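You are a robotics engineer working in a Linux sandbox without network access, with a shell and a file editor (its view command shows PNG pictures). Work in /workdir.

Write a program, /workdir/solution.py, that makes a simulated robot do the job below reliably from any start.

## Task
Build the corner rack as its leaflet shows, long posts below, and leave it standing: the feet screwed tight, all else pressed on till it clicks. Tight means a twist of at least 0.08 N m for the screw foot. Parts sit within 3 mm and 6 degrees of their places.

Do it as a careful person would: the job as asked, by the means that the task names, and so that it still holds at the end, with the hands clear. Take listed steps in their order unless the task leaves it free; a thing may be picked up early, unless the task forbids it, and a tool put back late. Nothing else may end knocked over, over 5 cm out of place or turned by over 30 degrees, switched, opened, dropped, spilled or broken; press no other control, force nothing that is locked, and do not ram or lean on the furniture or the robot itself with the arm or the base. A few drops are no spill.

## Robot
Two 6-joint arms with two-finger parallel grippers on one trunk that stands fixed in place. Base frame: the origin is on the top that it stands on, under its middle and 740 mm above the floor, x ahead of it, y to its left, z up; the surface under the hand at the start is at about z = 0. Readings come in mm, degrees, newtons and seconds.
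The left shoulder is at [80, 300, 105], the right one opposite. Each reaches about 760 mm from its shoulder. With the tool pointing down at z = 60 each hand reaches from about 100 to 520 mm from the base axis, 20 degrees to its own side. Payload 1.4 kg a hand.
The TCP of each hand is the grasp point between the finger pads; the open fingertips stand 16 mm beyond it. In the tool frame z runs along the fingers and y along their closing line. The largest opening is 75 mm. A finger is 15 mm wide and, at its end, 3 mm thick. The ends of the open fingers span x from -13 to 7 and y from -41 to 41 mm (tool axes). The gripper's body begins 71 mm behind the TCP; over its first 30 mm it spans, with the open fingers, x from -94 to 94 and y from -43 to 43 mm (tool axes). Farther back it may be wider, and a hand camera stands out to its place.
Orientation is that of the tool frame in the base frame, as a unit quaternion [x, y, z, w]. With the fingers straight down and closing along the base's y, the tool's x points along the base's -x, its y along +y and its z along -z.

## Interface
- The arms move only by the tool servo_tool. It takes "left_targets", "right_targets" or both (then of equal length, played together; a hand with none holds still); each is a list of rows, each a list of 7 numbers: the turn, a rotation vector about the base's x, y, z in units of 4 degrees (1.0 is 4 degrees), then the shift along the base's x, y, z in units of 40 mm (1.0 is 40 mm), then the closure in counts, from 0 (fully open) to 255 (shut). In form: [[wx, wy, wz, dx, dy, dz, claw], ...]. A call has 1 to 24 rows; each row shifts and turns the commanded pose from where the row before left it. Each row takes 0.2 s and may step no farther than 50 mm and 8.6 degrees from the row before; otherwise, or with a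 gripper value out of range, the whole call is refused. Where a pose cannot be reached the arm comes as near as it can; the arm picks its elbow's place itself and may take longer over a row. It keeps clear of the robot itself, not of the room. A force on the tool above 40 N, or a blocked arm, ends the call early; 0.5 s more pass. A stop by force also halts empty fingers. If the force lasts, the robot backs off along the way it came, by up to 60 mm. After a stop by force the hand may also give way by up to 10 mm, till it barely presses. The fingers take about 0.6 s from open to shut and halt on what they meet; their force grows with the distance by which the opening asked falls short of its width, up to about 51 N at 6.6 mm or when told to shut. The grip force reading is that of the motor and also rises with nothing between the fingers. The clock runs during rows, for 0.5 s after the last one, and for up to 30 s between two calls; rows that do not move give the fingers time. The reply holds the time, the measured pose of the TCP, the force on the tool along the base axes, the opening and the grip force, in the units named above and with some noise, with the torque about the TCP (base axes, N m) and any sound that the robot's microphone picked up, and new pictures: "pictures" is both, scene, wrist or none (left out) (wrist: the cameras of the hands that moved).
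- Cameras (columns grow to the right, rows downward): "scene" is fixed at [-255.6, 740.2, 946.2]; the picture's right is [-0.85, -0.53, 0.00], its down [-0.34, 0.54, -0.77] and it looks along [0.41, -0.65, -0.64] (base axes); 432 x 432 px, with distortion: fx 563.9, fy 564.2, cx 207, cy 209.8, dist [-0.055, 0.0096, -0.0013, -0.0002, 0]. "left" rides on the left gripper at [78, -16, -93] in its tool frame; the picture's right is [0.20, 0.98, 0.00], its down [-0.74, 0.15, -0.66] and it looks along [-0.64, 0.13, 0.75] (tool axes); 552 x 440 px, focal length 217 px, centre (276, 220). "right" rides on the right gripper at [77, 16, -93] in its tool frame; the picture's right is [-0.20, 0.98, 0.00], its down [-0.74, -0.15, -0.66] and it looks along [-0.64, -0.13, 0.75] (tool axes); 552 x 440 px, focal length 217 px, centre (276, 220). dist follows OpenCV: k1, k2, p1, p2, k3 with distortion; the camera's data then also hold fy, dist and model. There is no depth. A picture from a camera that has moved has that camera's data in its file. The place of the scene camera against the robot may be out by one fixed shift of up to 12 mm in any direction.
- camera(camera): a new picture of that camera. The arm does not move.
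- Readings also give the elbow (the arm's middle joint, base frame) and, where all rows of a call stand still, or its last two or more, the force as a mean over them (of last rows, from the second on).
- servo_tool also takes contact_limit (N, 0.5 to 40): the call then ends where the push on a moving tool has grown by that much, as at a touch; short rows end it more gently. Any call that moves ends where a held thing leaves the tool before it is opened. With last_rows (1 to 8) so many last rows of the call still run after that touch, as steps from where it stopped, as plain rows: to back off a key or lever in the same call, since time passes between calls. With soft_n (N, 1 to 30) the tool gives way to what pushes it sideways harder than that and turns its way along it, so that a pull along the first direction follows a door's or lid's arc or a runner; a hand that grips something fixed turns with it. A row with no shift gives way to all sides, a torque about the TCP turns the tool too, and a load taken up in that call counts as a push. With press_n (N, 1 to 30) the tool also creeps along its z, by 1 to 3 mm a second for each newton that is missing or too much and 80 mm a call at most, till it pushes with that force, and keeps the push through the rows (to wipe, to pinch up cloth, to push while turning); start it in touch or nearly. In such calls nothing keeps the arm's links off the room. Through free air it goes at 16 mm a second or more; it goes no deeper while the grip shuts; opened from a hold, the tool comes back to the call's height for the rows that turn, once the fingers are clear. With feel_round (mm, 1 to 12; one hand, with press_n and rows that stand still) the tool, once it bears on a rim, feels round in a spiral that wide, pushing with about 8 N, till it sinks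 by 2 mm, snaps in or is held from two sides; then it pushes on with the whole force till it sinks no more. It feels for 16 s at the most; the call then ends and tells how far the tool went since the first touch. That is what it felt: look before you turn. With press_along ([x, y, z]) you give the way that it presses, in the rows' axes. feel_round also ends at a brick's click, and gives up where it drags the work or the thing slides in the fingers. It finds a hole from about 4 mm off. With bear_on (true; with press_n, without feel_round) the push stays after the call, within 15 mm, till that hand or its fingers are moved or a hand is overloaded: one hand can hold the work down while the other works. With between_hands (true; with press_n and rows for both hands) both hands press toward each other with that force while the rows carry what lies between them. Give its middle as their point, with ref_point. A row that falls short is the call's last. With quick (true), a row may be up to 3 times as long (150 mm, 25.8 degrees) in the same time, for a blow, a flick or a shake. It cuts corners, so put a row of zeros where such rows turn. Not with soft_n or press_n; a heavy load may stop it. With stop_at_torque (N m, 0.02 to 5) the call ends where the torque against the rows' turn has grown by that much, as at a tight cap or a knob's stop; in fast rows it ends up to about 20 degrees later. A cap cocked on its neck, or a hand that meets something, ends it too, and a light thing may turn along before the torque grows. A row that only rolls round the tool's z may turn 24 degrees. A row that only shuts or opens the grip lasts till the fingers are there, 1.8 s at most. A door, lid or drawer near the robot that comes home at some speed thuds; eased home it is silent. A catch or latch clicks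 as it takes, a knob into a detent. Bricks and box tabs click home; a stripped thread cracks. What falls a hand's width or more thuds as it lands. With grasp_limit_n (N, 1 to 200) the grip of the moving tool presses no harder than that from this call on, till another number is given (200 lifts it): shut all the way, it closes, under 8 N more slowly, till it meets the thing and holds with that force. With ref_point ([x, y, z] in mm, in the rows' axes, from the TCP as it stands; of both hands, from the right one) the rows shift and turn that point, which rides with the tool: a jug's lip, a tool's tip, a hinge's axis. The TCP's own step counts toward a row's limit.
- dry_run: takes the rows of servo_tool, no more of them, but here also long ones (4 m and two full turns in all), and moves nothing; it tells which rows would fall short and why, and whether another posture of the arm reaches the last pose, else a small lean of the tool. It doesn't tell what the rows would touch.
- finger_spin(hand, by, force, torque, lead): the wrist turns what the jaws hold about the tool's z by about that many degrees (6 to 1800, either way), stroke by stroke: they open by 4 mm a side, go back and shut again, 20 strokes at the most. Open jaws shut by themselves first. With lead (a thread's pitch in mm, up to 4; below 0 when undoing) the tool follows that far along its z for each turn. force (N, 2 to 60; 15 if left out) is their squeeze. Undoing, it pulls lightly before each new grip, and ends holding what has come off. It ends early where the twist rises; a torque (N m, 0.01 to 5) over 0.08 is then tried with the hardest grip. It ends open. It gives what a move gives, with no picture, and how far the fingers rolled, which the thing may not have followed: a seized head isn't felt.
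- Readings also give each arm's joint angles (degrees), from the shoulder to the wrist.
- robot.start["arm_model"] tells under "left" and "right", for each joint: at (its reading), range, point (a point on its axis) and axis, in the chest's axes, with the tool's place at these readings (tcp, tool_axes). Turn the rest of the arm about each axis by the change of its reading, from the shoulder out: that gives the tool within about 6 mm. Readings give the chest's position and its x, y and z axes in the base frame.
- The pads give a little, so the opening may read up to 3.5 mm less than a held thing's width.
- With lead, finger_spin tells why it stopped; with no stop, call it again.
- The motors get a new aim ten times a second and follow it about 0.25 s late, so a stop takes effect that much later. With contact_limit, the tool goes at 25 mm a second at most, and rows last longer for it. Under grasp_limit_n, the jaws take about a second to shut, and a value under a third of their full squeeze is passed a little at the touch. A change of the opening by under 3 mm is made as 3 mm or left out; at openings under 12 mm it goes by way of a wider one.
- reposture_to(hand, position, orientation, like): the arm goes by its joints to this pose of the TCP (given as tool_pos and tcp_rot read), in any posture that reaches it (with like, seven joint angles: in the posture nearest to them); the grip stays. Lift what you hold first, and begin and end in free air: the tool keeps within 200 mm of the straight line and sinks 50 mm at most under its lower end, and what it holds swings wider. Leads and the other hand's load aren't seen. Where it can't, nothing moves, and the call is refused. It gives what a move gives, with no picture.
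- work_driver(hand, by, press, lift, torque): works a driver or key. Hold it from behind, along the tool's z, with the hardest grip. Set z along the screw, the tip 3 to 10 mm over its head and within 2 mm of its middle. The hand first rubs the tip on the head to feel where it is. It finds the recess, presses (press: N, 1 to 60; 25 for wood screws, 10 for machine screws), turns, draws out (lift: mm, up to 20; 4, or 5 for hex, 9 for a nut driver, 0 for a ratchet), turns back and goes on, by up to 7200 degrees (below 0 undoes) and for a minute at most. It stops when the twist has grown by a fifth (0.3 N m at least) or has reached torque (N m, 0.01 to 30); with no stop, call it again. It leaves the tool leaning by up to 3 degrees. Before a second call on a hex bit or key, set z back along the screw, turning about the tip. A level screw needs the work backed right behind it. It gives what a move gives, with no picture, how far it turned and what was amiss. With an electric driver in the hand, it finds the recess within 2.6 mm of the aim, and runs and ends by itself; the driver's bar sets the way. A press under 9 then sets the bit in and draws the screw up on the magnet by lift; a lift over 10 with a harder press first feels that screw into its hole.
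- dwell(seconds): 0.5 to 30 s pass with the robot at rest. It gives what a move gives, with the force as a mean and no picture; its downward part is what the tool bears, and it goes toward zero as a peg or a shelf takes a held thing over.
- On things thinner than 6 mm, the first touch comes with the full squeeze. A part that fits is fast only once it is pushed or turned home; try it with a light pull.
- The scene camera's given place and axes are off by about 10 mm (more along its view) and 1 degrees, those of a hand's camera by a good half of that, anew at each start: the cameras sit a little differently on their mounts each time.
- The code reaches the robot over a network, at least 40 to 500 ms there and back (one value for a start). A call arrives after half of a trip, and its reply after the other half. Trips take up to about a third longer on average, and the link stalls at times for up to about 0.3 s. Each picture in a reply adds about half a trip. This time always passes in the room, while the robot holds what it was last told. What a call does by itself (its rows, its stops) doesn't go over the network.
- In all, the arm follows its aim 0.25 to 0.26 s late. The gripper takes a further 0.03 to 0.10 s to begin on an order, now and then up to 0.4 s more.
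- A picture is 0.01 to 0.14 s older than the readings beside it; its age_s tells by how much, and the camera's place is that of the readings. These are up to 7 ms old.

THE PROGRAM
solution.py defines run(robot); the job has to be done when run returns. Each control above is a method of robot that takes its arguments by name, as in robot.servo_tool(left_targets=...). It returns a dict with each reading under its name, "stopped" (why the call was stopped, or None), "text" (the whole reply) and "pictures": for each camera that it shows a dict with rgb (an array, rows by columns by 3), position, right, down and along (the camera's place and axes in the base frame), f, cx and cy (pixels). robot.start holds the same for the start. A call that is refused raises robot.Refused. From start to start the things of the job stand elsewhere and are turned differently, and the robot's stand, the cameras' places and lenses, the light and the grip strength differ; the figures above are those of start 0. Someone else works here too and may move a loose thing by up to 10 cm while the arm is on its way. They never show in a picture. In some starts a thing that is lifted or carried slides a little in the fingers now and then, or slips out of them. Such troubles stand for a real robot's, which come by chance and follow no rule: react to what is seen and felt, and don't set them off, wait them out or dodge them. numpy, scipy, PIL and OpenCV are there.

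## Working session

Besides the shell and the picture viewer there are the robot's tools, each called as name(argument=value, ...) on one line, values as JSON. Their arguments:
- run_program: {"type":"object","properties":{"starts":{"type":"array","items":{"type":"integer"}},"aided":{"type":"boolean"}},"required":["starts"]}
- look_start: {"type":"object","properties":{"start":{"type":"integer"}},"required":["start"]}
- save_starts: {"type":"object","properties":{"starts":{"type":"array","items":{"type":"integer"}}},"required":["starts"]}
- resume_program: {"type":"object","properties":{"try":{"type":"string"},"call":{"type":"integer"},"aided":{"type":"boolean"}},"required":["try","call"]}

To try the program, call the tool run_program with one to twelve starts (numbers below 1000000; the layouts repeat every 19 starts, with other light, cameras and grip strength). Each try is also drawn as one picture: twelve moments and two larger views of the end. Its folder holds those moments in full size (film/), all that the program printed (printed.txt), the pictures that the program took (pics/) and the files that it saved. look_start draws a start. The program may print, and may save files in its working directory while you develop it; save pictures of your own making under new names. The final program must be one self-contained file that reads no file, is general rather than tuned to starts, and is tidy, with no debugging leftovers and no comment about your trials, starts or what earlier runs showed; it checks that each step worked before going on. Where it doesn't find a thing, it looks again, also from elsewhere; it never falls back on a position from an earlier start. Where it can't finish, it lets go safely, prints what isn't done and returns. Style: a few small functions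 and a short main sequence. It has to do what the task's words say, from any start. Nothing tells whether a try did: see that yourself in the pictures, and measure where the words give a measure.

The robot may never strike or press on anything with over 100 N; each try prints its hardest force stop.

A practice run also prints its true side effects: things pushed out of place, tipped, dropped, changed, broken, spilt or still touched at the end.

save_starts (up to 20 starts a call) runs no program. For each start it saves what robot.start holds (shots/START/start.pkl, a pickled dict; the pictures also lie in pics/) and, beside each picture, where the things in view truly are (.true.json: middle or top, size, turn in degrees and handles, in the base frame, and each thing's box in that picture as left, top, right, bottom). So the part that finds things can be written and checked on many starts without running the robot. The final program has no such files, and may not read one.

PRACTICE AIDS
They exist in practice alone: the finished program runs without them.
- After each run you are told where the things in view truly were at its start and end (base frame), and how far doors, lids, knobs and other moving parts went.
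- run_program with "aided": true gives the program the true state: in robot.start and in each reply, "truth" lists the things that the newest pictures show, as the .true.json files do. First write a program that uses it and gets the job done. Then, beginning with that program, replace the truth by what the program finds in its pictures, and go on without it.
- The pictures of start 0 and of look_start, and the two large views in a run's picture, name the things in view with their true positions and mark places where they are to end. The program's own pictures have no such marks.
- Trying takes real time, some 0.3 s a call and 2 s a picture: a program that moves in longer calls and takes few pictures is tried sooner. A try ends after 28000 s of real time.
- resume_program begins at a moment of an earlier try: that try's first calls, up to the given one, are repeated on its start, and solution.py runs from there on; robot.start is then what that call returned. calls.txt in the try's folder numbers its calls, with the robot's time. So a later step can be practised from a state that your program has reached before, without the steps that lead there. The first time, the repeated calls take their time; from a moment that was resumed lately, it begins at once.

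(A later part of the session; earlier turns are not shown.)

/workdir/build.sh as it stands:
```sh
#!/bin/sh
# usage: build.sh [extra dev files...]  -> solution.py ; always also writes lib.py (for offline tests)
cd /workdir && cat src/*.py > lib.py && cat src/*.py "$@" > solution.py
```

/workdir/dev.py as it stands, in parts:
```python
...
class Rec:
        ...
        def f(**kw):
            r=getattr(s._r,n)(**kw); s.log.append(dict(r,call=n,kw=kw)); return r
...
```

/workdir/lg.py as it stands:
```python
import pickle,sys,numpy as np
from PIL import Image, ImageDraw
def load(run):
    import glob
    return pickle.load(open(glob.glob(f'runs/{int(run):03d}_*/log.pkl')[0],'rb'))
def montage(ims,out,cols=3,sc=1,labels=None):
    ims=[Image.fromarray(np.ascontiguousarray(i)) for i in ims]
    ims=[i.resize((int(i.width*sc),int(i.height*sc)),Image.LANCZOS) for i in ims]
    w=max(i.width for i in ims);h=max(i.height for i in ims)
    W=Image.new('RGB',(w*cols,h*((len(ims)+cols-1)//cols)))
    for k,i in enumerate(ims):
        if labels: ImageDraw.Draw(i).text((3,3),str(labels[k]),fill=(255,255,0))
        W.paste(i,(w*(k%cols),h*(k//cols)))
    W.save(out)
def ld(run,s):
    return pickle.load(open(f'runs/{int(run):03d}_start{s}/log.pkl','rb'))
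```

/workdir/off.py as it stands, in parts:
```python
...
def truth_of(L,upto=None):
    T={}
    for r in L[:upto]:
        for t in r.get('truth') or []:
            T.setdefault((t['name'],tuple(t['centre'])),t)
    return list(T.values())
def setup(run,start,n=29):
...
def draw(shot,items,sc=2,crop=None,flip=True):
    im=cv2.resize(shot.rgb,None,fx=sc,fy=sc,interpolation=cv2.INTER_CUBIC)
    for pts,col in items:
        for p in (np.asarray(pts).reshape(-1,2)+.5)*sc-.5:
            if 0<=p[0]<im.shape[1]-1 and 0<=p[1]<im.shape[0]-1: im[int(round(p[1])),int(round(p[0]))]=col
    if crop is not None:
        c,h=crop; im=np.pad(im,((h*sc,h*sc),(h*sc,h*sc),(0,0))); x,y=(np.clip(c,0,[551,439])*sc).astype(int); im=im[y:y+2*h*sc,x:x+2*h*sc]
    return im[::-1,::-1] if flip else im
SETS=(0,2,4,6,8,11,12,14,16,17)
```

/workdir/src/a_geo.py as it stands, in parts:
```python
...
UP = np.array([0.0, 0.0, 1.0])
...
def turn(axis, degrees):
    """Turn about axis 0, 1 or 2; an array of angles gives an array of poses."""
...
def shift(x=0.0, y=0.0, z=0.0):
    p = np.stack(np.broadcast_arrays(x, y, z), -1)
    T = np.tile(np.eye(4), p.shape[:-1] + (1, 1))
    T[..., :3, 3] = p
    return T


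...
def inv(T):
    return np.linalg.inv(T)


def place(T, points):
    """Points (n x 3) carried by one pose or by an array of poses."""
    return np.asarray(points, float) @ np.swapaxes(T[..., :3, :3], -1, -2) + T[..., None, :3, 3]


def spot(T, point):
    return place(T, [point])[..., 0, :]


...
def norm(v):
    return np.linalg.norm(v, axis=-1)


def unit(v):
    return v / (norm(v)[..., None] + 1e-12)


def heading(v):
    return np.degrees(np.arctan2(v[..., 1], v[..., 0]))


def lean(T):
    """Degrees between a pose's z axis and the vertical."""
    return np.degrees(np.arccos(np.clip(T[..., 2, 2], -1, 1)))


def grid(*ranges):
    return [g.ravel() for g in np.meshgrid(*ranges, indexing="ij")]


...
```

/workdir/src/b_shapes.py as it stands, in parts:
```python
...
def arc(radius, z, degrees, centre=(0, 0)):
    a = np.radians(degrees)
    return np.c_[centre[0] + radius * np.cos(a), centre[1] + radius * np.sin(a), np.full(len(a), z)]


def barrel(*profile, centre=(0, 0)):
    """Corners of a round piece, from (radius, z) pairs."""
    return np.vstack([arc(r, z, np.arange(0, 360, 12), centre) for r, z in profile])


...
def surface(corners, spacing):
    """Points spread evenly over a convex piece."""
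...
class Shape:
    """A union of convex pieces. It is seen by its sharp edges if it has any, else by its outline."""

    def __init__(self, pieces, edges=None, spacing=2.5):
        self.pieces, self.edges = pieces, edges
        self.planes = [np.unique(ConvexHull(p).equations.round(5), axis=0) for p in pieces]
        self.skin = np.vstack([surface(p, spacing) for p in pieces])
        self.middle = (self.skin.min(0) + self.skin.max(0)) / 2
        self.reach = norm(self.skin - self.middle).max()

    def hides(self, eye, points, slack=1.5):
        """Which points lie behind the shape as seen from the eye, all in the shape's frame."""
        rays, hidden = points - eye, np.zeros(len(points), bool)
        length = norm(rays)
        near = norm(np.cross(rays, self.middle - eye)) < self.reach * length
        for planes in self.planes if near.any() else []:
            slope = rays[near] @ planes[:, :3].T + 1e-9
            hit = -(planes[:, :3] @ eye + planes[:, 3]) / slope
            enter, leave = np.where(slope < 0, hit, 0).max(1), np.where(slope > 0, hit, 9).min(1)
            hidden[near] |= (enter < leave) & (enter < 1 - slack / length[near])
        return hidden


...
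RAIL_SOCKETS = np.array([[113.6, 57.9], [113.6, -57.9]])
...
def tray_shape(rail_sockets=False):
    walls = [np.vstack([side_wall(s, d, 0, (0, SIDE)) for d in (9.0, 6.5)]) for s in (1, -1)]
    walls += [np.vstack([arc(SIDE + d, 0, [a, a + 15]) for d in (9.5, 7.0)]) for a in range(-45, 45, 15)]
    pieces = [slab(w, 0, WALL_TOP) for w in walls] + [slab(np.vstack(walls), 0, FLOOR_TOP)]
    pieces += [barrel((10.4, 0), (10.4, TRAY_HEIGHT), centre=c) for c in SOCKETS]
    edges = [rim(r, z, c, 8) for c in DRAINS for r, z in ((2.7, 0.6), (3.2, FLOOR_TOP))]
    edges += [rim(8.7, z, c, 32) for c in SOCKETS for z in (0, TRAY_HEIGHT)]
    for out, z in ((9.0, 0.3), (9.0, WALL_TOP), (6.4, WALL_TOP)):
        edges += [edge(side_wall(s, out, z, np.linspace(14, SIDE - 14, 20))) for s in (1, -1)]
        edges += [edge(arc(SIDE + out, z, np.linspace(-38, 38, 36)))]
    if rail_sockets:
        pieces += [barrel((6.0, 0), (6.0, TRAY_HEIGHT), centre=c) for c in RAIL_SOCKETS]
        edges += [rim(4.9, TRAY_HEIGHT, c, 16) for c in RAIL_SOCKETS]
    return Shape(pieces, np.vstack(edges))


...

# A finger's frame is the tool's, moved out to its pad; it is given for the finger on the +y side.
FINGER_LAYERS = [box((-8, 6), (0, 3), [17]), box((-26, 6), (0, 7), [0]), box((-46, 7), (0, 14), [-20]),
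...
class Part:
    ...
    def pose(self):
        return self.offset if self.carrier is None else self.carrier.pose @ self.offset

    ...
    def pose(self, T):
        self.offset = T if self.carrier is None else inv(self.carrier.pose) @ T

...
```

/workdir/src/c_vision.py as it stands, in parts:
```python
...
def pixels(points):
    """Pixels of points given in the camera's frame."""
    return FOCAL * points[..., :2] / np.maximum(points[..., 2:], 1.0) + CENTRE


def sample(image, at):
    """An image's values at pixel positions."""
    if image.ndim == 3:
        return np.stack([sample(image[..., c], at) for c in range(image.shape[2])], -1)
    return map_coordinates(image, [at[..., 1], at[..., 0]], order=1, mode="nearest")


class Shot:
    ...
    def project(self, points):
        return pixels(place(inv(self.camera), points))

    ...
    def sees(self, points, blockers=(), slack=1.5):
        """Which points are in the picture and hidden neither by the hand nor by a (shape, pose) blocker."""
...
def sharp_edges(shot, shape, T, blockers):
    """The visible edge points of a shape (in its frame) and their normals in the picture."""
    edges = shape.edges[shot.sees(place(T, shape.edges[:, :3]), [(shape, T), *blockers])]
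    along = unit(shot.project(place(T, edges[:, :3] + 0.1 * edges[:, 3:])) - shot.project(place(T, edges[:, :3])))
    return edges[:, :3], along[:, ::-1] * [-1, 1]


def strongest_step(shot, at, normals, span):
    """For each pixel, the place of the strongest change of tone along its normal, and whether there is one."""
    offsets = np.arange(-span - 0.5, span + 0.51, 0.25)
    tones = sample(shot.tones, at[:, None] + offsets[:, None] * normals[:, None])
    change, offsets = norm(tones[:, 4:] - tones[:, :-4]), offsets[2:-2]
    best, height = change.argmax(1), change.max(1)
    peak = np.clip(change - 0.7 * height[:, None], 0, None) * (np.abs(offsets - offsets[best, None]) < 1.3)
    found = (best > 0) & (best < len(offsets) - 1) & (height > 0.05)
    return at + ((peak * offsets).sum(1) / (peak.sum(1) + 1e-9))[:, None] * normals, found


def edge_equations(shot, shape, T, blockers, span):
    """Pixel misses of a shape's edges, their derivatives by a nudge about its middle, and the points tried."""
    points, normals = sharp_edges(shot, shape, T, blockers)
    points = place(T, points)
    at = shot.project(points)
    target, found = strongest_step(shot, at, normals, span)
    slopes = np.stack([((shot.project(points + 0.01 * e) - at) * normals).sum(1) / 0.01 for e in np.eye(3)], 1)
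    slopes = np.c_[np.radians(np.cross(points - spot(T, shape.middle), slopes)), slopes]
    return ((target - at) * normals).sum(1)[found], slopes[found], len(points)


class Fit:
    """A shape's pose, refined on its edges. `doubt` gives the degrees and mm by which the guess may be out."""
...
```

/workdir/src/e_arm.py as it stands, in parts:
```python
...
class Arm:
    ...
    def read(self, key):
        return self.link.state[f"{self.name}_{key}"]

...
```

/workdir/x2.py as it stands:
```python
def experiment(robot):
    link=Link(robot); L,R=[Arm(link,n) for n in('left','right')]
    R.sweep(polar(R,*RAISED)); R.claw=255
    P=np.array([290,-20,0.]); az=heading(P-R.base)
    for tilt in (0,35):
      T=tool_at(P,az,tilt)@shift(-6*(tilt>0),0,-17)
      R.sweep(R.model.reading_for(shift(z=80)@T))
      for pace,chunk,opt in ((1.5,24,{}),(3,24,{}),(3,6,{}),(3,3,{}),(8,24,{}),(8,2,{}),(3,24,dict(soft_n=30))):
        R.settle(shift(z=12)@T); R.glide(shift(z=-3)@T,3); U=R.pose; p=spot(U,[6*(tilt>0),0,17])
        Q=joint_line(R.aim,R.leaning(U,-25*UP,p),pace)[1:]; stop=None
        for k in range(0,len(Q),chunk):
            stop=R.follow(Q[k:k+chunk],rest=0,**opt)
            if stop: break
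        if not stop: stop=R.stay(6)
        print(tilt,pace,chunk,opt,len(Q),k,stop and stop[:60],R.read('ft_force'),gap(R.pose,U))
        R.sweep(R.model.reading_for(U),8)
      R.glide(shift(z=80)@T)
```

View /workdir/v/m.png

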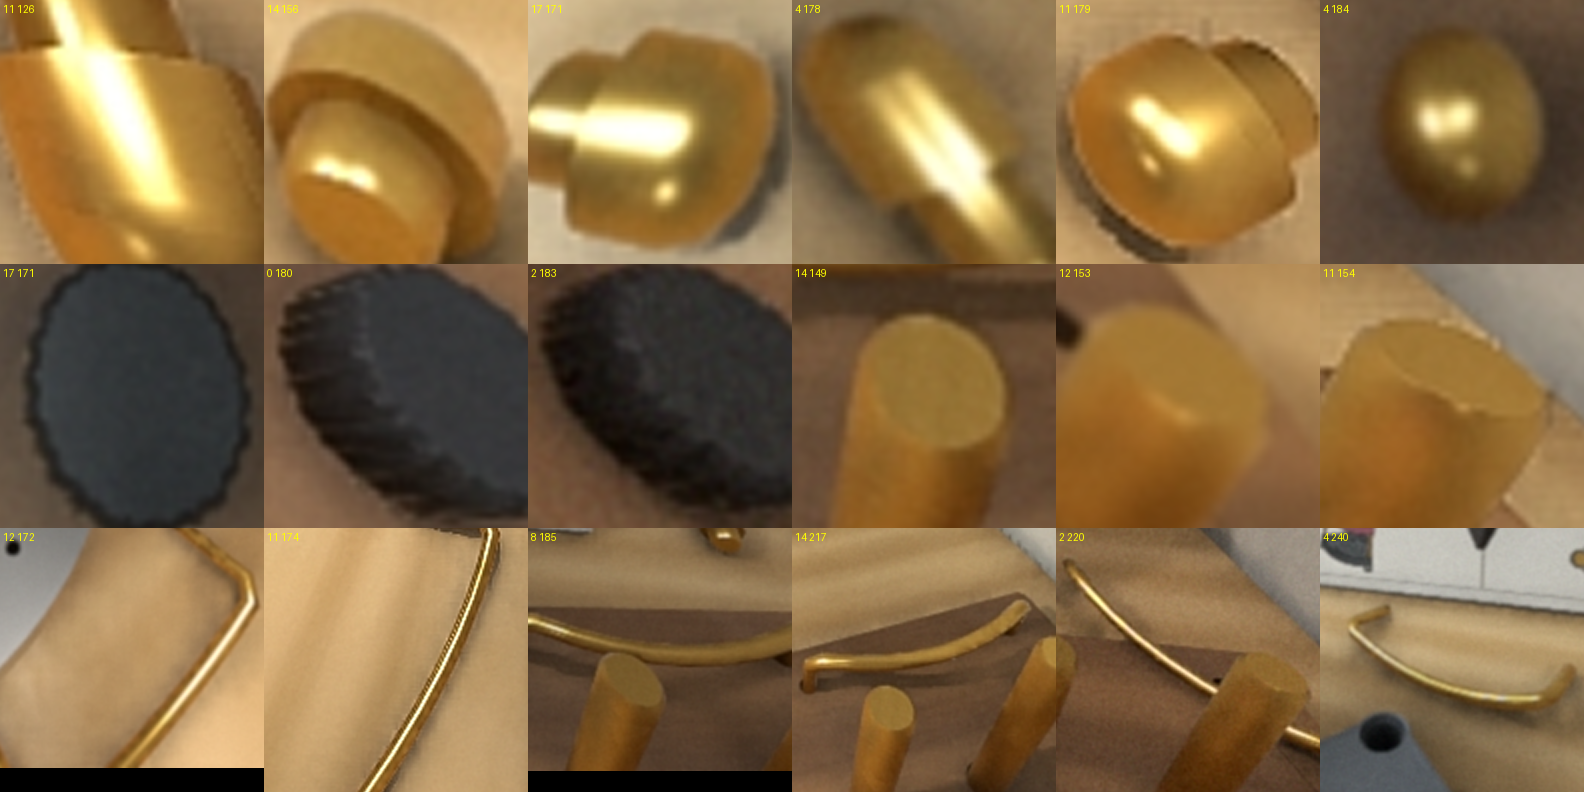

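```bash
cd /workdir && python3 - <<'E'
import re
p='src/b_shapes.py'; s=open(p).read()
s=s.replace('''    """A union of convex pieces. It is seen by its sharp edges if it has any, else by its outline."""

    def __init__(self, pieces, edges=None, spacing=2.5):
        self.pieces, self.edges = pieces, edges
        self.planes = [np.unique(ConvexHull(p).equations.round(5), axis=0) for p in pieces]
        self.skin = np.vstack([surface(p, spacing) for p in pieces])
        self.middle = (self.skin.min(0) + self.skin.max(0)) / 2
        self.reach = norm(self.skin - self.middle).max()
''','''    """A union of convex pieces. It is seen by its sharp edges, or by its outline in a colour (`tint`)."""

    def __init__(self, pieces, spacing=4.0, edges=None, tint=None):
        self.pieces, self.edges, self.tint = pieces, edges, tint
        self.planes = [np.unique(ConvexHull(p).equations.round(5), axis=0) for p in pieces]
        self.skin, corners = np.vstack([surface(p, spacing) for p in pieces]), np.vstack(pieces)
        self.middle, self.half = (corners.min(0) + corners.max(0)) / 2, np.ptp(corners, axis=0) / 2
        self.reach = norm(corners - self.middle).max()

    def distance(self, points, far=45.0):
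        """A lower bound of the points' distance from the shape, below zero inside; rough beyond `far`."""
        distance = (np.abs(points - self.middle) - self.half).max(-1)
        near = points[distance < far]
        if len(near):
            closest = np.min([(near @ planes[:, :3].T + planes[:, 3]).max(1) for planes in self.planes], axis=0)
            distance[distance < far] = np.maximum(closest, distance[distance < far])
        return distance
''')
s=s.replace("return Shape(pieces, np.vstack(edges))","return Shape(pieces, 7, np.vstack(edges))")
s=s.replace('''# A finger's frame''','''BRASS, BLACK = np.array([0.0, 1.0, -1.0]), np.full(3, -1 / 3)


def post_shape(length):
    return Shape([barrel((6.2, 0), (7, 1), (7, length - 1), (6.2, length))], tint=BRASS)


def rail_shape(radius=3.5, height=46.0, mitre=5.0):
    """The guard rail; its origin lies between the ends of its legs."""
    x, y = RAIL_SOCKETS[0]
    bend, spread = np.hypot(x, y), np.degrees(np.arctan2(y, x))
    bar = arc(bend, height, np.linspace(-1, 1, 7) * (spread - np.degrees(mitre / bend)), (-x, 0))
    line = np.vstack([[[0, -y, 0], [0, -y, height - mitre]], bar, [[0, y, height - mitre], [0, y, 0]]])
    pieces = []
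    for a, b in zip(line, line[1:]):
        along = Rotation.align_vectors([b - a], [UP])[0].as_matrix()
        pieces.append(place(pose(along, a), barrel((radius, 0), (radius, norm(b - a)))[::2]))
    return Shape(pieces, tint=BRASS)


# Feet and finials have their origin at the peg's end and posts at one end, with z along the axis.
FOOT = Shape([barrel((7, 0), (7, 12)), barrel((13.6, 12), (13.6, 28))], tint=BLACK)
FINIAL = Shape([barrel((6.2, 0), (7, 1), (7, 12)), barrel((10.5, 12), (10.5, 21), (9.3, 25.5), (6, 28.8), (2, 30))], tint=BRASS)
LONG_POST, SHORT_POST, RAIL = post_shape(108), post_shape(76), rail_shape()

# A finger's frame''')
open(p,'w').write(s)
p='src/c_vision.py'; s=open(p).read()
s=s.replace('''def strongest_step(shot, at, normals, span):
    """For each pixel, the place of the strongest change of tone along its normal, and whether there is one."""
    offsets = np.arange(-span - 0.5, span + 0.51, 0.25)
    tones = sample(shot.tones, at[:, None] + offsets[:, None] * normals[:, None])
    change, offsets = norm(tones[:, 4:] - tones[:, :-4]), offsets[2:-2]
''','''def outline(shot, shape, T, blockers):
    """The visible points of a shape's outline (in its frame) and their outward normals in the picture."""
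    points, normals, view = [], [], inv(shot.camera) @ T
    for piece in shape.pieces:
        at = np.clip(pixels(place(view, piece)), -600, 1200)
        loop = cv2.convexHull(at.astype("f4"), returnPoints=False).ravel()
        loop = np.r_[loop, loop[0]]
        sides = np.diff(at[loop], axis=0)
        run = np.r_[0, np.cumsum(norm(sides))]
        stops = np.arange(1, run[-1], 2.0)
        points.append(np.stack([np.interp(stops, run, axis) for axis in piece[loop].T], 1))
        normals.append(unit(sides[np.searchsorted(run, stops) - 1])[:, ::-1] * [1, -1])
    points, normals = np.vstack(points), np.vstack(normals)
    beyond = place(inv(view), 3 * (place(view, points) + np.c_[normals, np.zeros(len(points))]))
    seen = ~shape.hides(inv(view)[:3, 3], beyond) & shot.sees(place(T, points), blockers)
    return points[seen], normals[seen]


def strongest_step(shot, at, normals, span, tint):
    """For each pixel, the place along its normal where the tone changes most (or a tint ends), if there is one."""
    offsets = np.arange(-span - 0.5, span + 0.51, 0.25)
    tones = sample(shot.tones, at[:, None] + offsets[:, None] * normals[:, None])
    change, offsets = tones[:, :-4] - tones[:, 4:], offsets[2:-2]
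    change = norm(change) if tint is None else change @ tint
''')
s=s.replace("points, normals = sharp_edges(shot, shape, T, blockers)","points, normals = (sharp_edges if shape.tint is None else outline)(shot, shape, T, blockers)")
s=s.replace("strongest_step(shot, at, normals, span)\n","strongest_step(shot, at, normals, span, shape.tint)\n")
open(p,'w').write(s)
E
./build.sh dev.py x2.py; cat > t.py <<'E'
from off import *
# finials: best yaw from truth centre, residual by profile
res=[];ims=[];lab=[]
for st in SETS:
    L,arms,S,shots,trays=setup(9,st)
    for t in truth_of(L):
        if 'finial' in t['name'] and t['tilt']>80 and t['centre'][1]>-350 and t['centre'][0]<500:
            c=np.array(t['centre']); sh=sorted([s for s in S[1] if s.sees(c[None]).all()],key=lambda s:norm(s.camera[:3,3]-c))[:6]
            fits=[Fit(FINIAL,shift(*c)@turn(2,t['yaw']+y)@turn(1,90)@shift(*-FINIAL.middle),sh,[10]*3+[3]*3) for y in (0,90,180,270)]
            k=int(np.argmax([f.quality for f in fits])); f=fits[k]
            print(st,c,k,np.round([f.quality for f in fits],2).tolist(),spot(f.pose,FINIAL.middle)-c,'%.1f %.1f'%(lean(f.pose),(heading(f.pose[:3,2])-t['yaw']-90*k+180)%360-180))
            for s in sh:
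                p,n=outline(s,FINIAL,f.pose,()); at=s.project(place(f.pose,p)); g,ok=strongest_step(s,at,n,2.5,BRASS)
                res.append(np.c_[p[:,2],np.hypot(p[:,0],p[:,1]),((g-at)*n).sum(1)*spot(inv(s.camera),c)[2]/217][ok])
            s=sh[0]; p,n=outline(s,FINIAL,f.pose,()); ims.append(draw(s,[(s.project(place(f.pose,p)),(255,0,0))],4,(s.project([c])[0],32))); lab.append(st)
res=np.vstack(res)
for lo,hi in ((0,.5),(.5,2),(2,11.5),(11.5,12.5),(12.5,17),(17,20.5),(20.5,21.5),(21.5,25),(25,26),(26,28.5),(28.5,29.2),(29.2,31)):
    m=(res[:,0]>=lo)&(res[:,0]<hi); print(lo,hi,m.sum(),np.percentile(res[m,2],[25,50,75]).round(2).tolist())
montage(ims[:12],'v/m.png',6,1,lab)
E
python3 t.py
```

```text
0 [ 199. -200.   11.] 2 [0.36, 0.2, 0.62, 0.1] [-0.5 -0.4 -1.4] 84.3 1.7
2 [ 215. -210.   11.] 2 [0.37, 0.14, 0.63, 0.35] [ 0.4  0.1 -0.3] 96.5 -0.5
2 [244. -46.  11.] 2 [0.42, 0.2, 0.61, 0.29] [ 0.1 -0.5 -1.1] 77.2 -6.1
4 [ 209. -212.   11.] 2 [0.35, 0.35, 0.61, 0.3] [-1.3  0.5 -1.3] 89.3 -1.5
6 [ 173. -232.   11.] 2 [0.36, 0.26, 0.73, 0.11] [ 0.7  0.4 -0.5] 81.9 -0.3
8 [233. -83.  11.] 2 [0.45, 0.28, 0.65, 0.24] [-0.1  0.8 -1.7] 94.5 -1.8
11 [ 210. -336.   11.] 2 [0.43, 0.11, 0.69, 0.3] [-0.3 -0.9 -0.1] 82.6 -0.5
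11 [ 299. -204.   11.] 2 [0.45, 0.24, 0.8, 0.22] [ 0.7 -0.2 -0.7] 82.1 -1.7
11 [ 210. -289.   11.] 2 [0.51, 0.34, 0.77, 0.35] [ 0.8 -1.  -0.2] 82.1 0.2
12 [ 192. -171.   11.] 2 [0.39, 0.35, 0.62, 0.24] [ 1.  -0.3 -2.2] 88.9 -0.3
12 [186. -73.  11.] 2 [0.48, 0.31, 0.65, 0.28] [-0.3  0.8 -2.8] 99.1 0.4
14 [ 385. -302.   11.] 2 [0.48, 0.31, 0.6, 0.29] [-0.1  0.3 -0.9] 96.6 2.9
14 [ 469. -184.   11.] 2 [0.46, 0.2, 0.57, 0.23] [-0.4  0.5 -1.5] 98.0 3.4
16 [259. -53.  11.] 2 [0.46, 0.25, 0.78, 0.33] [ 0.5 -1.1 -1.4] 99.9 -5.4
16 [ 211. -295.   11.] 2 [0.4, 0.35, 0.7, 0.33] [-0.7 -1.5 -0.4] 91.7 -0.9
17 [ 187. -211.   11.] 2 [0.42, 0.25, 0.67, 0.35] [ 0.6  1.8 -1.4] 95.9 -2.0
0 0.5 515 [-0.88, -0.4, -0.06]
0.5 2 307 [-1.16, -0.44, 0.01]
2 11.5 552 [-0.75, -0.14, 0.35]
11.5 12.5 515 [-0.65, -0.12, 0.31]
12.5 17 351 [-0.92, -0.52, -0.21]
17 20.5 273 [-1.0, -0.56, -0.22]
20.5 21.5 144 [-0.97, -0.53, -0.18]
21.5 25 277 [-0.76, -0.32, -0.0]
25 26 330 [-0.53, -0.16, 0.13]
26 28.5 216 [-0.45, -0.11, 0.13]
28.5 29.2 299 [-0.52, -0.22, 0.01]
29.2 31 117 [-0.25, -0.02, 0.16]
```

View /workdir/v/m.png

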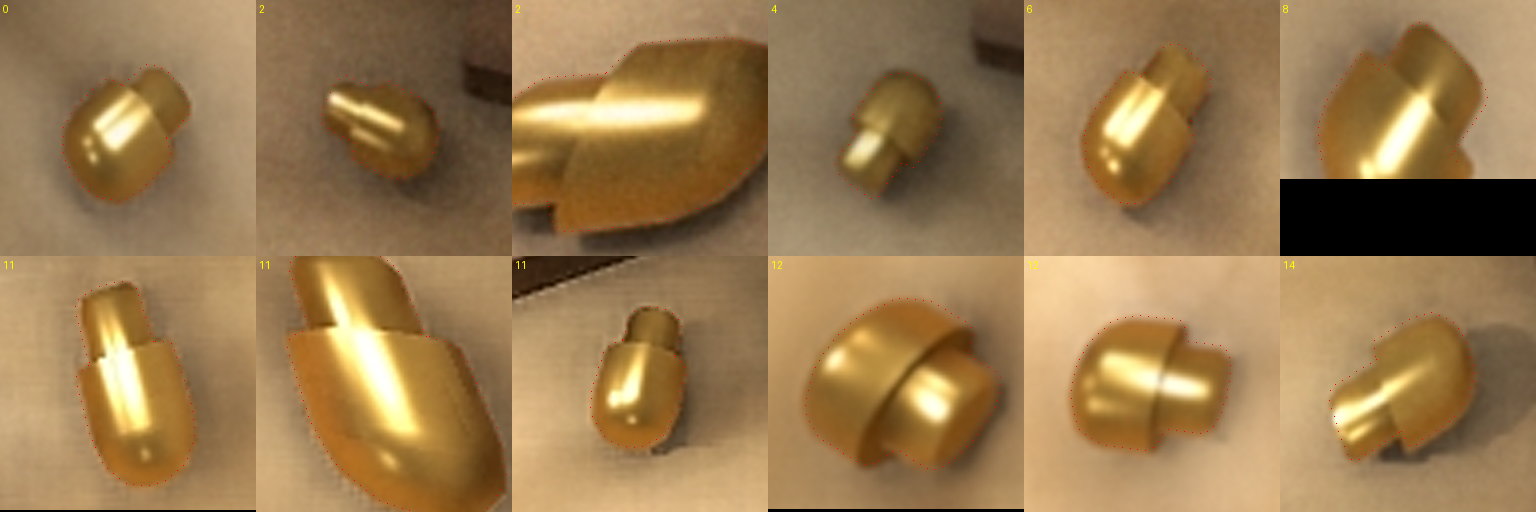

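```bash
cd /workdir && cat >> off.py <<'E'
def true_block(tr):
    f=np.array([t['centre'] for t in tr if 'foot' in t['name']]); yaw=[t['yaw'] for t in tr if 'foot' in t['name']][0]+90
    return shift(*f.mean(0)[:2])@turn(2,yaw)@shift(105)
E
cat > t.py <<'E'
from off import *
np.set_printoptions(precision=2)
ims=[]
for st in SETS:
    L,arms,S,shots,trays=setup(9,st); tr=truth_of(L); B=true_block(tr); R=arms[1]
    blk=place(B,np.stack(grid(np.r_[-130,-78,-22,35],np.arange(-70,71,10),[21]),1)); tab=place(B,np.stack(grid(np.arange(-200,-148,6),np.arange(-70,71,10),[0]),1))
    tab=np.vstack([tab,place(B,np.stack(grid(np.arange(-140,140,10),[92,98],[0]),1))])
    ft=np.array([t['centre'] for t in tr if 'foot' in t['name']])
    o=[]
    for P in (blk,tab,ft):
        c=np.vstack([sample(s.tones,s.project(P[s.sees(P)])) for s in S[1]])-R.table_tone
        o.append(np.percentile(np.c_[c.mean(1),c[:,0]-c[:,1],c[:,1]-c[:,2]],[10,50,90],axis=0).T.ravel())
    print(st,*o,sep=' ')
    if st in(0,8,14):
        X,Y=np.arange(160,-160,-.5),np.arange(100,-100,-.5); P=place(B,np.stack(grid(X,Y,[21]),1)); acc=[]
        for s in S[1]:
            v=s.sees(P); c=np.full((len(P),3),np.nan); c[v]=sample(s.tones,s.project(P[v])); acc.append(c)
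        im=np.clip(np.nan_to_num(np.exp(np.nanmedian(acc,0))-12)*1.5,0,255).reshape(len(X),len(Y),3).astype('u1')
        for x,y in [(a,b) for a in(-105,-49,7,63) for b in(-56,0,56)]+[(114,58),(114,-58)]+[(a,b) for a in(-142,142) for b in(-84,84)]: cv2.drawMarker(im,(int((100-y)*2),int((160-x)*2)),(0,255,0),0,6)
        ims.append(im)
montage(ims,'v/m.png',3,1)
E
python3 t.py 2>&1 | grep -v -i "warn\|nanmed"
```

```text
0 [-0.51 -0.3  -0.14  0.14  0.16  0.18  0.04  0.07  0.11] [-0.28 -0.02  0.15  0.05  0.07  0.1   0.03  0.08  0.12] [-1.14 -0.82 -0.7  -0.12 -0.11 -0.06 -0.25 -0.23 -0.21]
2 [-0.53 -0.29 -0.15  0.07  0.09  0.12  0.03  0.07  0.12] [-0.2  -0.    0.13 -0.01  0.01  0.04  0.04  0.08  0.12] [-1.04 -0.85 -0.61 -0.18 -0.17 -0.14 -0.24 -0.22 -0.2 ]
4 [-0.46 -0.22 -0.09  0.07  0.09  0.11  0.04  0.08  0.12] [-0.13  0.05  0.19 -0.01  0.01  0.04  0.04  0.08  0.13] [-0.97 -0.75 -0.48 -0.18 -0.16 -0.13 -0.23 -0.21 -0.19]
6 [-0.54 -0.3  -0.14  0.08  0.1   0.13  0.02  0.06  0.1 ] [-0.25 -0.02  0.13 -0.    0.02  0.04  0.03  0.07  0.11] [-1.03 -0.79 -0.61 -0.18 -0.17 -0.13 -0.27 -0.24 -0.21]
8 [-0.56 -0.27 -0.13  0.08  0.1   0.13  0.05  0.09  0.21] [-0.22  0.03  0.15 -0.01  0.02  0.04  0.06  0.1   0.13] [-1.03 -0.79 -0.58 -0.18 -0.16 -0.13 -0.23 -0.22 -0.2 ]
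11 [-0.65 -0.29 -0.12  0.09  0.11  0.13  0.03  0.07  0.11] [-0.45 -0.04  0.15  0.    0.03  0.06  0.02  0.07  0.16] [-1.3  -0.87 -0.58 -0.16 -0.14 -0.11 -0.25 -0.23 -0.2 ]
12 [-0.54 -0.25 -0.06  0.1   0.12  0.14  0.03  0.07  0.11] [-0.2   0.02  0.19  0.01  0.03  0.06  0.04  0.08  0.12] [-0.97 -0.76 -0.47 -0.16 -0.15 -0.12 -0.24 -0.23 -0.2 ]
14 [-0.61 -0.4  -0.3   0.1   0.12  0.15  0.04  0.07  0.11] [-0.38 -0.13  0.02  0.02  0.04  0.07  0.04  0.07  0.11] [-0.91 -0.85 -0.8  -0.15 -0.14 -0.13 -0.24 -0.21 -0.21]
16 [-0.5  -0.26 -0.1   0.09  0.11  0.13  0.03  0.08  0.12] [-0.26 -0.    0.18  0.    0.03  0.05  0.04  0.08  0.13] [-0.98 -0.77 -0.58 -0.17 -0.16 -0.13 -0.24 -0.22 -0.2 ]
17 [-0.72 -0.47 -0.34  0.08  0.1   0.12  0.03  0.06  0.1 ] [-0.37 -0.16  0.   -0.    0.02  0.04  0.02  0.07  0.1 ] [-1.23 -1.03 -0.9  -0.18 -0.15 -0.12 -0.25 -0.23 -0.22]
```

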